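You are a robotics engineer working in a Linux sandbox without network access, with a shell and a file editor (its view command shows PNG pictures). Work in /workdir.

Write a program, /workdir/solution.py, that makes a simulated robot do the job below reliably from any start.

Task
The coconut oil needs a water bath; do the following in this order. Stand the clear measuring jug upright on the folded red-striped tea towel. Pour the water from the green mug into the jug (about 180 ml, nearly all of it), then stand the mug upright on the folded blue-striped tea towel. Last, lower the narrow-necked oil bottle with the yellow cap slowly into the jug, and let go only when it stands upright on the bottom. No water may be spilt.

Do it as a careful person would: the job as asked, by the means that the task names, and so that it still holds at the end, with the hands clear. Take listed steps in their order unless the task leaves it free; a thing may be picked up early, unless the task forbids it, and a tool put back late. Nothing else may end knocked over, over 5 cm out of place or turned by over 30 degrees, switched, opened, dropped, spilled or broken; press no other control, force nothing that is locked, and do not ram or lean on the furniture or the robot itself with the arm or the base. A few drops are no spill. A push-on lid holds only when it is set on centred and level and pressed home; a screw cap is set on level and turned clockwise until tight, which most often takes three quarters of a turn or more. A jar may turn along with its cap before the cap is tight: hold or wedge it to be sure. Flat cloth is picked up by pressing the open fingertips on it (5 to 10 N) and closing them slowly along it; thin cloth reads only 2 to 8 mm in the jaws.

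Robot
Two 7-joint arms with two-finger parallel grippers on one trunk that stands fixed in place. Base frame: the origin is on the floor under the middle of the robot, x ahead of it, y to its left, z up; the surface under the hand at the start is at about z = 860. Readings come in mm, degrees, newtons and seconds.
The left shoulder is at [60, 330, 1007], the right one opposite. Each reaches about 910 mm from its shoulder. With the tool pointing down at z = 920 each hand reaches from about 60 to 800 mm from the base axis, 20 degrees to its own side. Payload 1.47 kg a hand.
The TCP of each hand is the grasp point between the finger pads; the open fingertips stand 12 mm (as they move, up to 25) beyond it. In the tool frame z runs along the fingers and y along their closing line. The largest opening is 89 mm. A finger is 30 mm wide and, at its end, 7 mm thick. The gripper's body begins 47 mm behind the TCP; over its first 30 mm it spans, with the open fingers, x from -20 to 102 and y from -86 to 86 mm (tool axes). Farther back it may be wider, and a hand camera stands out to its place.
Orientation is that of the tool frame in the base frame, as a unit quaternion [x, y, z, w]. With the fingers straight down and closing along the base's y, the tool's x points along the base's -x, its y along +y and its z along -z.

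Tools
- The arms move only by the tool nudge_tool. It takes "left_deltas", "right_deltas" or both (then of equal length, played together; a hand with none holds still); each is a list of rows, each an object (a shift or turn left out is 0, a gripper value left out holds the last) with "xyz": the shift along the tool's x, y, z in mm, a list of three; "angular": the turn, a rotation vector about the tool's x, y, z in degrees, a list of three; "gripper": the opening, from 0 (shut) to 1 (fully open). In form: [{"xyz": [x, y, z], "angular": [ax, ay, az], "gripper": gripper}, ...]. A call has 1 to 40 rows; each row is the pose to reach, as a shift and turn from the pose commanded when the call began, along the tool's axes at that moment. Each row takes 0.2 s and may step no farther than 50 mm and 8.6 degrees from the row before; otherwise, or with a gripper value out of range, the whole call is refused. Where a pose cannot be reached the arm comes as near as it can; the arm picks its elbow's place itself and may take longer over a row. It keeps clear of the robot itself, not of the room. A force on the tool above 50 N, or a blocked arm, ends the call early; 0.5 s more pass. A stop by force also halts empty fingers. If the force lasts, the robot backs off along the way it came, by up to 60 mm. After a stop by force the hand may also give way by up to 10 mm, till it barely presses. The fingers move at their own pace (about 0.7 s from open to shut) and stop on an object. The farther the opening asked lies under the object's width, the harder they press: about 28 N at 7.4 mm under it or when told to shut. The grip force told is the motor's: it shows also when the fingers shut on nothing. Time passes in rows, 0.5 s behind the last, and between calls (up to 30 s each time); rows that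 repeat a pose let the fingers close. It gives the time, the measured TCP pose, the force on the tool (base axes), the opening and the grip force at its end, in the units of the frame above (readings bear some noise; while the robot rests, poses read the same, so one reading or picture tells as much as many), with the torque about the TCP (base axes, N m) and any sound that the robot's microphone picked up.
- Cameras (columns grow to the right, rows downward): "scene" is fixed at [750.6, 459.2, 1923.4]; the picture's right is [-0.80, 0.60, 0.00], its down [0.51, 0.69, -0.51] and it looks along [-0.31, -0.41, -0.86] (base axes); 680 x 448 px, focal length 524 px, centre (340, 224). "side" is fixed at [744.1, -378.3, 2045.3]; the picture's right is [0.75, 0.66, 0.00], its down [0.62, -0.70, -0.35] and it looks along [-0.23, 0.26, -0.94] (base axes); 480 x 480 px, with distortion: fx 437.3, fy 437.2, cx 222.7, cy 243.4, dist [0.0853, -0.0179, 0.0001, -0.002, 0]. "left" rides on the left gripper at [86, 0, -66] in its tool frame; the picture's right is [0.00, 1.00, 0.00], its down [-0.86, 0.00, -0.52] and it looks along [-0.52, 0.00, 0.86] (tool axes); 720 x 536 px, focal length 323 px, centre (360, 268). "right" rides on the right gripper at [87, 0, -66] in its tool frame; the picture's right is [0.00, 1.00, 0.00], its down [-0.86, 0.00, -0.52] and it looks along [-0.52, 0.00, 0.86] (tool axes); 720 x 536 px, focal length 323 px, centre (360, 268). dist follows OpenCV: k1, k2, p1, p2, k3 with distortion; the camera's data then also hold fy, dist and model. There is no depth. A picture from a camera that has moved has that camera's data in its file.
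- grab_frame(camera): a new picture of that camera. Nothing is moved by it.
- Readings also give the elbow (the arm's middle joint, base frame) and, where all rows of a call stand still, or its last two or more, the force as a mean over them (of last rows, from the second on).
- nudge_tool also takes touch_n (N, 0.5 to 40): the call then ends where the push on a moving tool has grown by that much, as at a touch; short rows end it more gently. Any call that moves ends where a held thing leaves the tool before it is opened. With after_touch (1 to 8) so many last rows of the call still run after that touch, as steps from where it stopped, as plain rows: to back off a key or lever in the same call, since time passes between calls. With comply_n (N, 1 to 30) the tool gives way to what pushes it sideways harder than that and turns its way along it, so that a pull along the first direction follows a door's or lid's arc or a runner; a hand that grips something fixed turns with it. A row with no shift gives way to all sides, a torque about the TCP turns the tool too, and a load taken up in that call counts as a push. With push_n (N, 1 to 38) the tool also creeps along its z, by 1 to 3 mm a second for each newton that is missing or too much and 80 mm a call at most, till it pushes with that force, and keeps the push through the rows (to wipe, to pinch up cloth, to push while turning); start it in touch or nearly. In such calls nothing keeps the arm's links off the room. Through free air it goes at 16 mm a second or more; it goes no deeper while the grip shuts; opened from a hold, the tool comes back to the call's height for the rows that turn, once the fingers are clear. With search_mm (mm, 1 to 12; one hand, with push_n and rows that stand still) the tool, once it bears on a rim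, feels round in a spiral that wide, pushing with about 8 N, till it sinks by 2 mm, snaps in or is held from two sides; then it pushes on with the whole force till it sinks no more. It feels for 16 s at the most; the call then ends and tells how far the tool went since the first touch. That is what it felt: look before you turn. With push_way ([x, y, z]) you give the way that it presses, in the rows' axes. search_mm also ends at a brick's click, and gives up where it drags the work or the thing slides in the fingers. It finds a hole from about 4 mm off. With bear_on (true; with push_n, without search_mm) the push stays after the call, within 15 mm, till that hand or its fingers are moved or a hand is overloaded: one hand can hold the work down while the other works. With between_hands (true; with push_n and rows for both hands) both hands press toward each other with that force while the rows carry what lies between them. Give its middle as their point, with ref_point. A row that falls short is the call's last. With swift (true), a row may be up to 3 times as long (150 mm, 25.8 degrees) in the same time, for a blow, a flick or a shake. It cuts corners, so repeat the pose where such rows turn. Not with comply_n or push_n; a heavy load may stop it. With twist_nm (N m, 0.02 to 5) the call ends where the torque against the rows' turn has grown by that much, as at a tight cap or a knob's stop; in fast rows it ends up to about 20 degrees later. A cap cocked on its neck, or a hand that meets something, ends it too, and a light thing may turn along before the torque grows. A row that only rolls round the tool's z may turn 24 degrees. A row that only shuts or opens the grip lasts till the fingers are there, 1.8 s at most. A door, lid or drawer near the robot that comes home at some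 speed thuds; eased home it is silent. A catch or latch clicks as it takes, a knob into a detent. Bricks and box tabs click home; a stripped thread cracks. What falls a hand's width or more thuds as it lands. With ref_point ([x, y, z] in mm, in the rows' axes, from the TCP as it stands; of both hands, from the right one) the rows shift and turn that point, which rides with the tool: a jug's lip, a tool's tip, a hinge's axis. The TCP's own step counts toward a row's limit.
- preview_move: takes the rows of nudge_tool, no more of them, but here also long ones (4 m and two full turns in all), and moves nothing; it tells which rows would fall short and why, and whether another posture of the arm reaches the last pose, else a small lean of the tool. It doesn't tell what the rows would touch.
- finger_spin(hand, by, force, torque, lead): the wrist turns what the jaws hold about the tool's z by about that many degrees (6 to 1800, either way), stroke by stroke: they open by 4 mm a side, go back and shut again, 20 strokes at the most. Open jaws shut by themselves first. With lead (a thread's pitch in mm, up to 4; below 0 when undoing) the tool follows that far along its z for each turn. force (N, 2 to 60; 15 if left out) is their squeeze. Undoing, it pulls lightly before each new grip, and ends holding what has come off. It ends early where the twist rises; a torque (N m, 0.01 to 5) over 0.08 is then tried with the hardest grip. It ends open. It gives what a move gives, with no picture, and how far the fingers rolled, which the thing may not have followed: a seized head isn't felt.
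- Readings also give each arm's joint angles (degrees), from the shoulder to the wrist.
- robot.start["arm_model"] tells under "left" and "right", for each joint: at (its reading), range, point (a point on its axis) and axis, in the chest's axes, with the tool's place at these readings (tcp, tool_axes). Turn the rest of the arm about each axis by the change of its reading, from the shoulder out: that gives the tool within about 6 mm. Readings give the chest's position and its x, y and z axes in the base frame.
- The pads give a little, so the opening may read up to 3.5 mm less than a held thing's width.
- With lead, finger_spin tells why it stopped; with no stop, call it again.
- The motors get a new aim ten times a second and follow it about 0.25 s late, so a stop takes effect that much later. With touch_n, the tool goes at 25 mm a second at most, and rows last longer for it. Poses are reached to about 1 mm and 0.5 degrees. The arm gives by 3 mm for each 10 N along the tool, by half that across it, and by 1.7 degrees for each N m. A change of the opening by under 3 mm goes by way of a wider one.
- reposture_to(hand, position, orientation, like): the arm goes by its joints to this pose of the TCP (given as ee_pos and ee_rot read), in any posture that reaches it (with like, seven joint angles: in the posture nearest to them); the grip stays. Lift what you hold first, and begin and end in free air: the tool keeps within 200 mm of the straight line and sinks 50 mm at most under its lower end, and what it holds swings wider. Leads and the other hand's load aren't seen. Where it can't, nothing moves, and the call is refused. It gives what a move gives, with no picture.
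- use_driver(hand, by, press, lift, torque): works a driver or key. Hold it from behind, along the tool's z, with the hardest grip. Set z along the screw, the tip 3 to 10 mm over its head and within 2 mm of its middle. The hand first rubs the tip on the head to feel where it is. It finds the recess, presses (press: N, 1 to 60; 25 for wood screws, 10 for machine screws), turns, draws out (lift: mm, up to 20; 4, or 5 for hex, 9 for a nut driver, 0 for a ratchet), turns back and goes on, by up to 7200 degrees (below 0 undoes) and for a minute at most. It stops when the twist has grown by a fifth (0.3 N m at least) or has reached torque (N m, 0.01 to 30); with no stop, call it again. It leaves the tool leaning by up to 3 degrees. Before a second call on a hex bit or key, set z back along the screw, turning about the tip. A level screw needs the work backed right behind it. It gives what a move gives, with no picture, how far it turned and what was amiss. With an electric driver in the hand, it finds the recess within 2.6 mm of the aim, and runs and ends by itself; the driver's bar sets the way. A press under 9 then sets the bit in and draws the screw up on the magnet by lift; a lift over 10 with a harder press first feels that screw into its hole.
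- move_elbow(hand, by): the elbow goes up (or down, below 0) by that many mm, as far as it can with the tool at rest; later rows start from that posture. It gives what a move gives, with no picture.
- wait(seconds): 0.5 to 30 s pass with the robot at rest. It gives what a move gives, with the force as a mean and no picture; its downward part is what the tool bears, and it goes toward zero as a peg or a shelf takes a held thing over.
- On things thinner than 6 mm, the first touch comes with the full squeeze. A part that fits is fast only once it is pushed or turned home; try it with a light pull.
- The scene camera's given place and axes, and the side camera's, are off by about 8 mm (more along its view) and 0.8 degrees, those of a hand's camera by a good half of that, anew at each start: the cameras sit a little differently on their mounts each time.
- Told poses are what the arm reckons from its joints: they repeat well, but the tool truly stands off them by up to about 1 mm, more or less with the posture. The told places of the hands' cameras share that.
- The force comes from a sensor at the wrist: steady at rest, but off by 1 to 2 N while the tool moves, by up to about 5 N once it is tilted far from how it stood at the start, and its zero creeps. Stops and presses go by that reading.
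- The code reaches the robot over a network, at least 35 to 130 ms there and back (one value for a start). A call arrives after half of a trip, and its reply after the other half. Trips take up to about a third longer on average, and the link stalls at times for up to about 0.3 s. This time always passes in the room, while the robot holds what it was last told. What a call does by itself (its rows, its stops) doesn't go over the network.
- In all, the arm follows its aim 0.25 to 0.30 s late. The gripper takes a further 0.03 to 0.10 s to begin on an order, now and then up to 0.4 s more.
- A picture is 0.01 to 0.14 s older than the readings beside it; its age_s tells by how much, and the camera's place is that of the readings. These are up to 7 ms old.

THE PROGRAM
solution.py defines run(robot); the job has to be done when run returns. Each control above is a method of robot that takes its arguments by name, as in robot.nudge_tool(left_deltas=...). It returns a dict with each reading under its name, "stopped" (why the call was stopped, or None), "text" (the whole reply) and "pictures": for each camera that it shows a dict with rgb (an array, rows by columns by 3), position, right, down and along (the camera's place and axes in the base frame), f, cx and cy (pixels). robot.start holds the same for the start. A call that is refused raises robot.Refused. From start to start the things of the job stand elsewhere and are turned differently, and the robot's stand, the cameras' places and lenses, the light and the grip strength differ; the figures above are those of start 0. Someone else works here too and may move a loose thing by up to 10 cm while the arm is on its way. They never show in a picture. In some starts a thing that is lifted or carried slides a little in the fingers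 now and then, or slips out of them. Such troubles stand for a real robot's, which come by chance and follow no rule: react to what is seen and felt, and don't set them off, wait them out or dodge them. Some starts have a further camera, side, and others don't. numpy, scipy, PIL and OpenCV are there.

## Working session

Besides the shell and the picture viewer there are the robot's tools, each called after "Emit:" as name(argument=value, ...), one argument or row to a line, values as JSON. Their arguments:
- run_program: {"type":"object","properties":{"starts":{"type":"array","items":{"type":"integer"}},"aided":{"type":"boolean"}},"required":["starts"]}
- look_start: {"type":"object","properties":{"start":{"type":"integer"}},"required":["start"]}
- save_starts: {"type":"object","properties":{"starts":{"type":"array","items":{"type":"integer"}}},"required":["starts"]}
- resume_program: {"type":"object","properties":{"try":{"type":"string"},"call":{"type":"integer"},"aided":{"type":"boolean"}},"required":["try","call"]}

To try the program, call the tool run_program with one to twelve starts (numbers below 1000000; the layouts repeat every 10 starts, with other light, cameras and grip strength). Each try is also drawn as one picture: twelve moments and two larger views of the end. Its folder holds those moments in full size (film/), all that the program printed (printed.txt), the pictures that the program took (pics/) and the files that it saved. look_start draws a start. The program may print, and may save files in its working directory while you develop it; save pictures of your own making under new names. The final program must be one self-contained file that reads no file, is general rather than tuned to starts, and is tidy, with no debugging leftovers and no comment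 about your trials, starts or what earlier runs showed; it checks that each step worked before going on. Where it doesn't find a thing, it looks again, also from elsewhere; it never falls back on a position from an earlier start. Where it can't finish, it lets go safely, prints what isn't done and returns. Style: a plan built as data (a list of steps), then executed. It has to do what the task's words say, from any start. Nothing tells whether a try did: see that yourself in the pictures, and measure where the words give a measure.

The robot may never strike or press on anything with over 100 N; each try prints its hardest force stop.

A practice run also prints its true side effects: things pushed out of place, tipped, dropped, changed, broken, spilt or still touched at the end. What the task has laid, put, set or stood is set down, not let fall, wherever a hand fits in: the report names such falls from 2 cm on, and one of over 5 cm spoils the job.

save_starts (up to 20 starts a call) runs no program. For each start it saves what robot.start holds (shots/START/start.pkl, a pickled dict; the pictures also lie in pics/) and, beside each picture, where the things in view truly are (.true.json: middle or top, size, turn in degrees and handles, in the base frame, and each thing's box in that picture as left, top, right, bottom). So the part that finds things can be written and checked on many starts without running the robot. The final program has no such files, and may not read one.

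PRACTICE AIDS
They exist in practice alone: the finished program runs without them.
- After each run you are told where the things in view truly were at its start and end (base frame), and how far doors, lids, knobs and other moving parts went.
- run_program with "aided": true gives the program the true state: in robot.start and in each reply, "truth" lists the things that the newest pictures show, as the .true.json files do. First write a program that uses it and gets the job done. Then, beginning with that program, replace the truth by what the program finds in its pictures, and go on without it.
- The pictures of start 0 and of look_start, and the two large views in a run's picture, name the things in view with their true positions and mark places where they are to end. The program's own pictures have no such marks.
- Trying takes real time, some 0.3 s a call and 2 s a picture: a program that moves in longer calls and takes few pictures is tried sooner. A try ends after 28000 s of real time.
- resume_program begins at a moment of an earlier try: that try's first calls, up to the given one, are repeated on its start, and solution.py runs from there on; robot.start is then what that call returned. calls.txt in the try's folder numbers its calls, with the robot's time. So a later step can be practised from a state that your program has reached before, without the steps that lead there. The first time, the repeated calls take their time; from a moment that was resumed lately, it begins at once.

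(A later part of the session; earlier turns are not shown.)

View /workdir/viz/a.png

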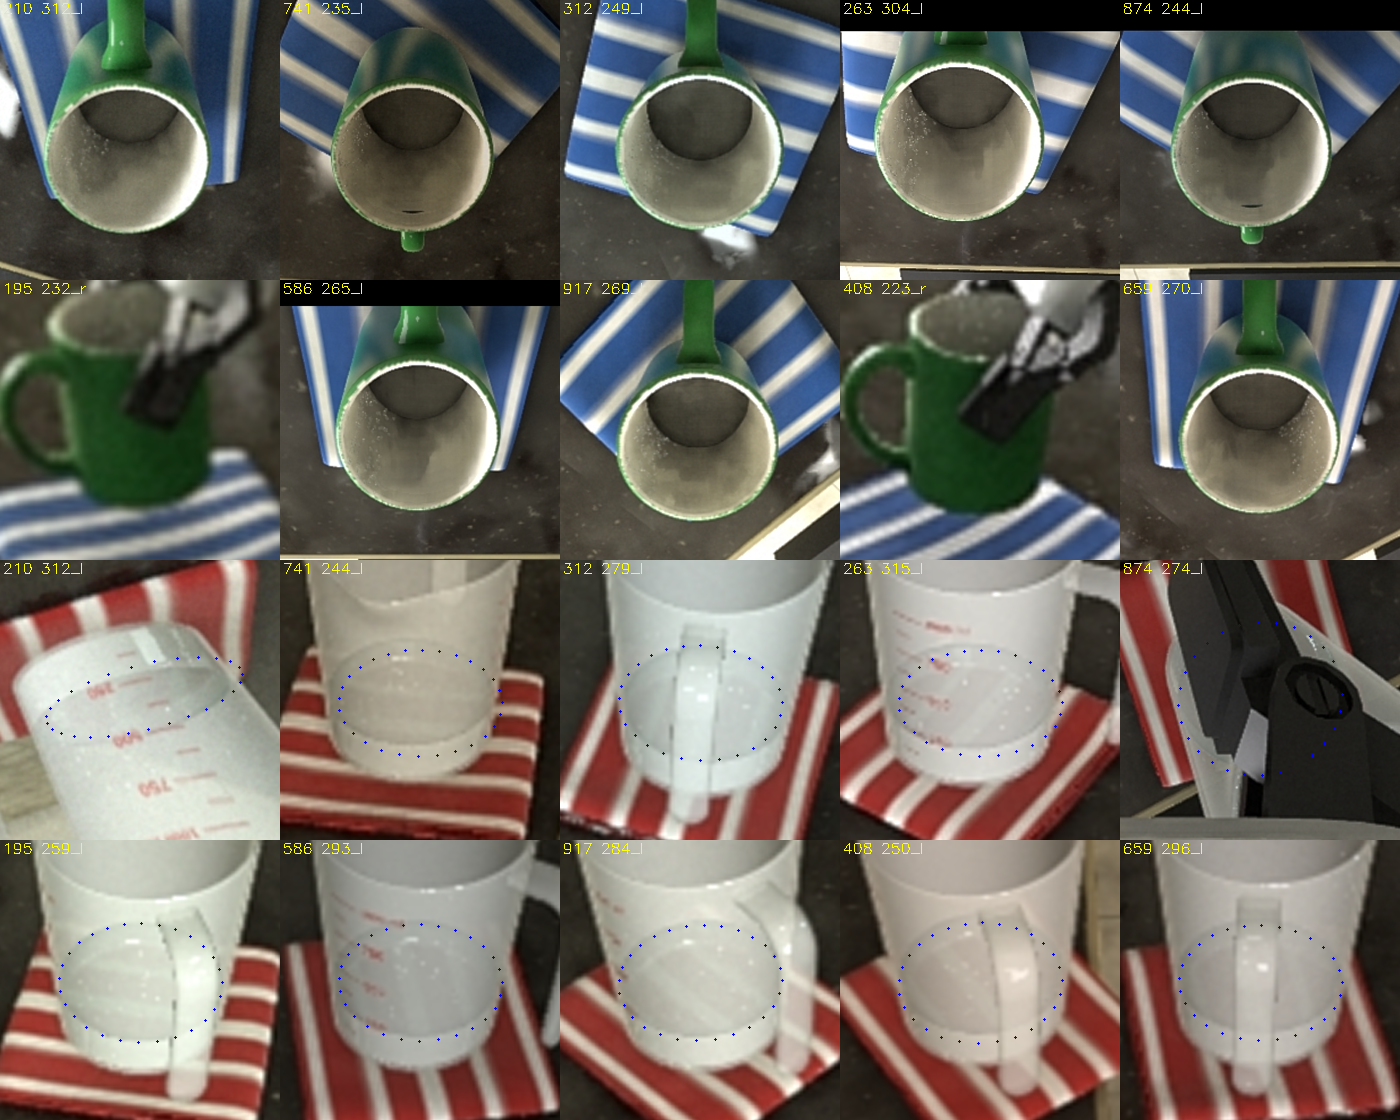

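View /workdir/viz/b.png

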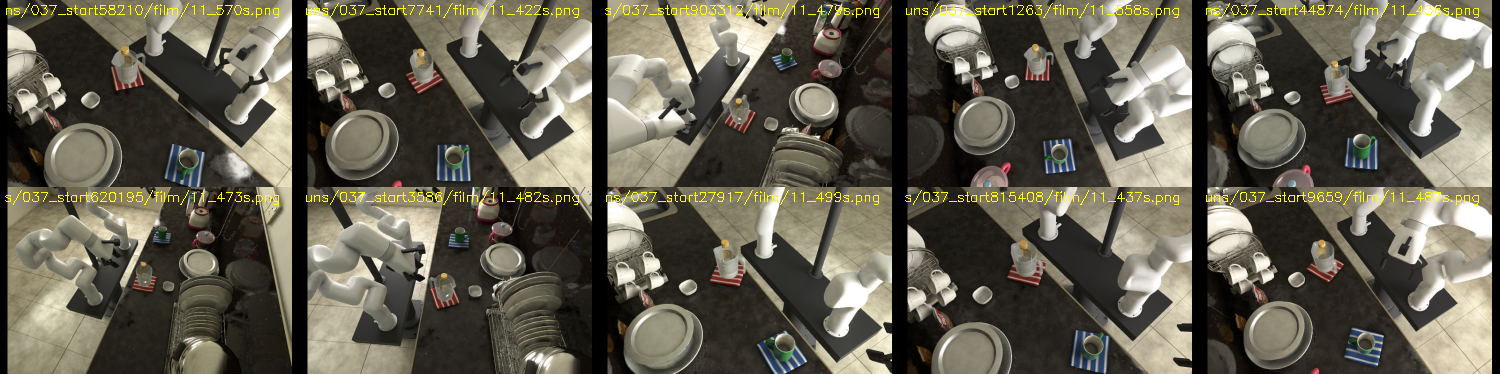

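View /workdir/runs/037_start58210/film.png

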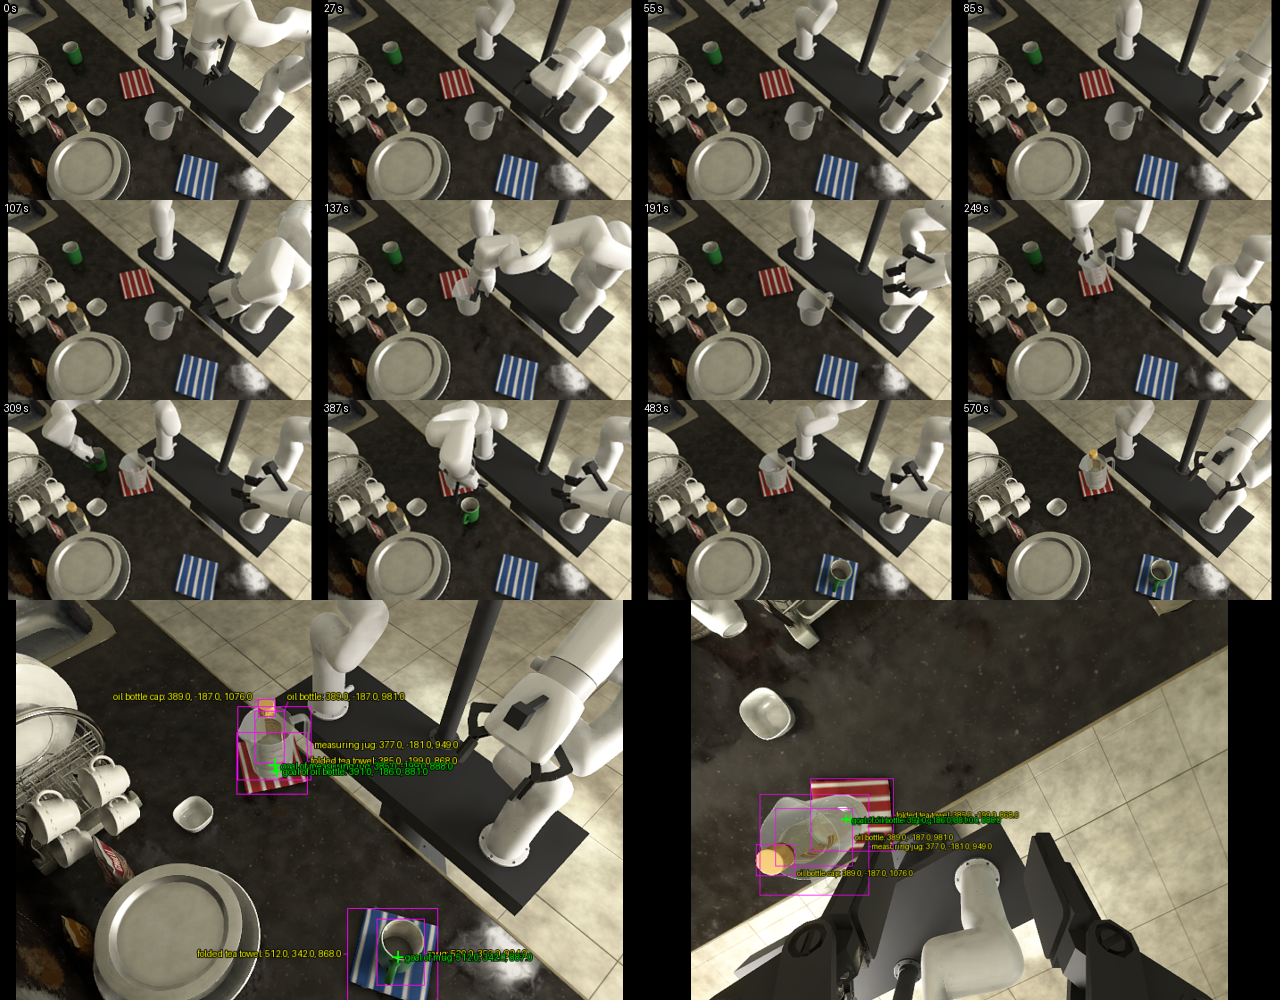

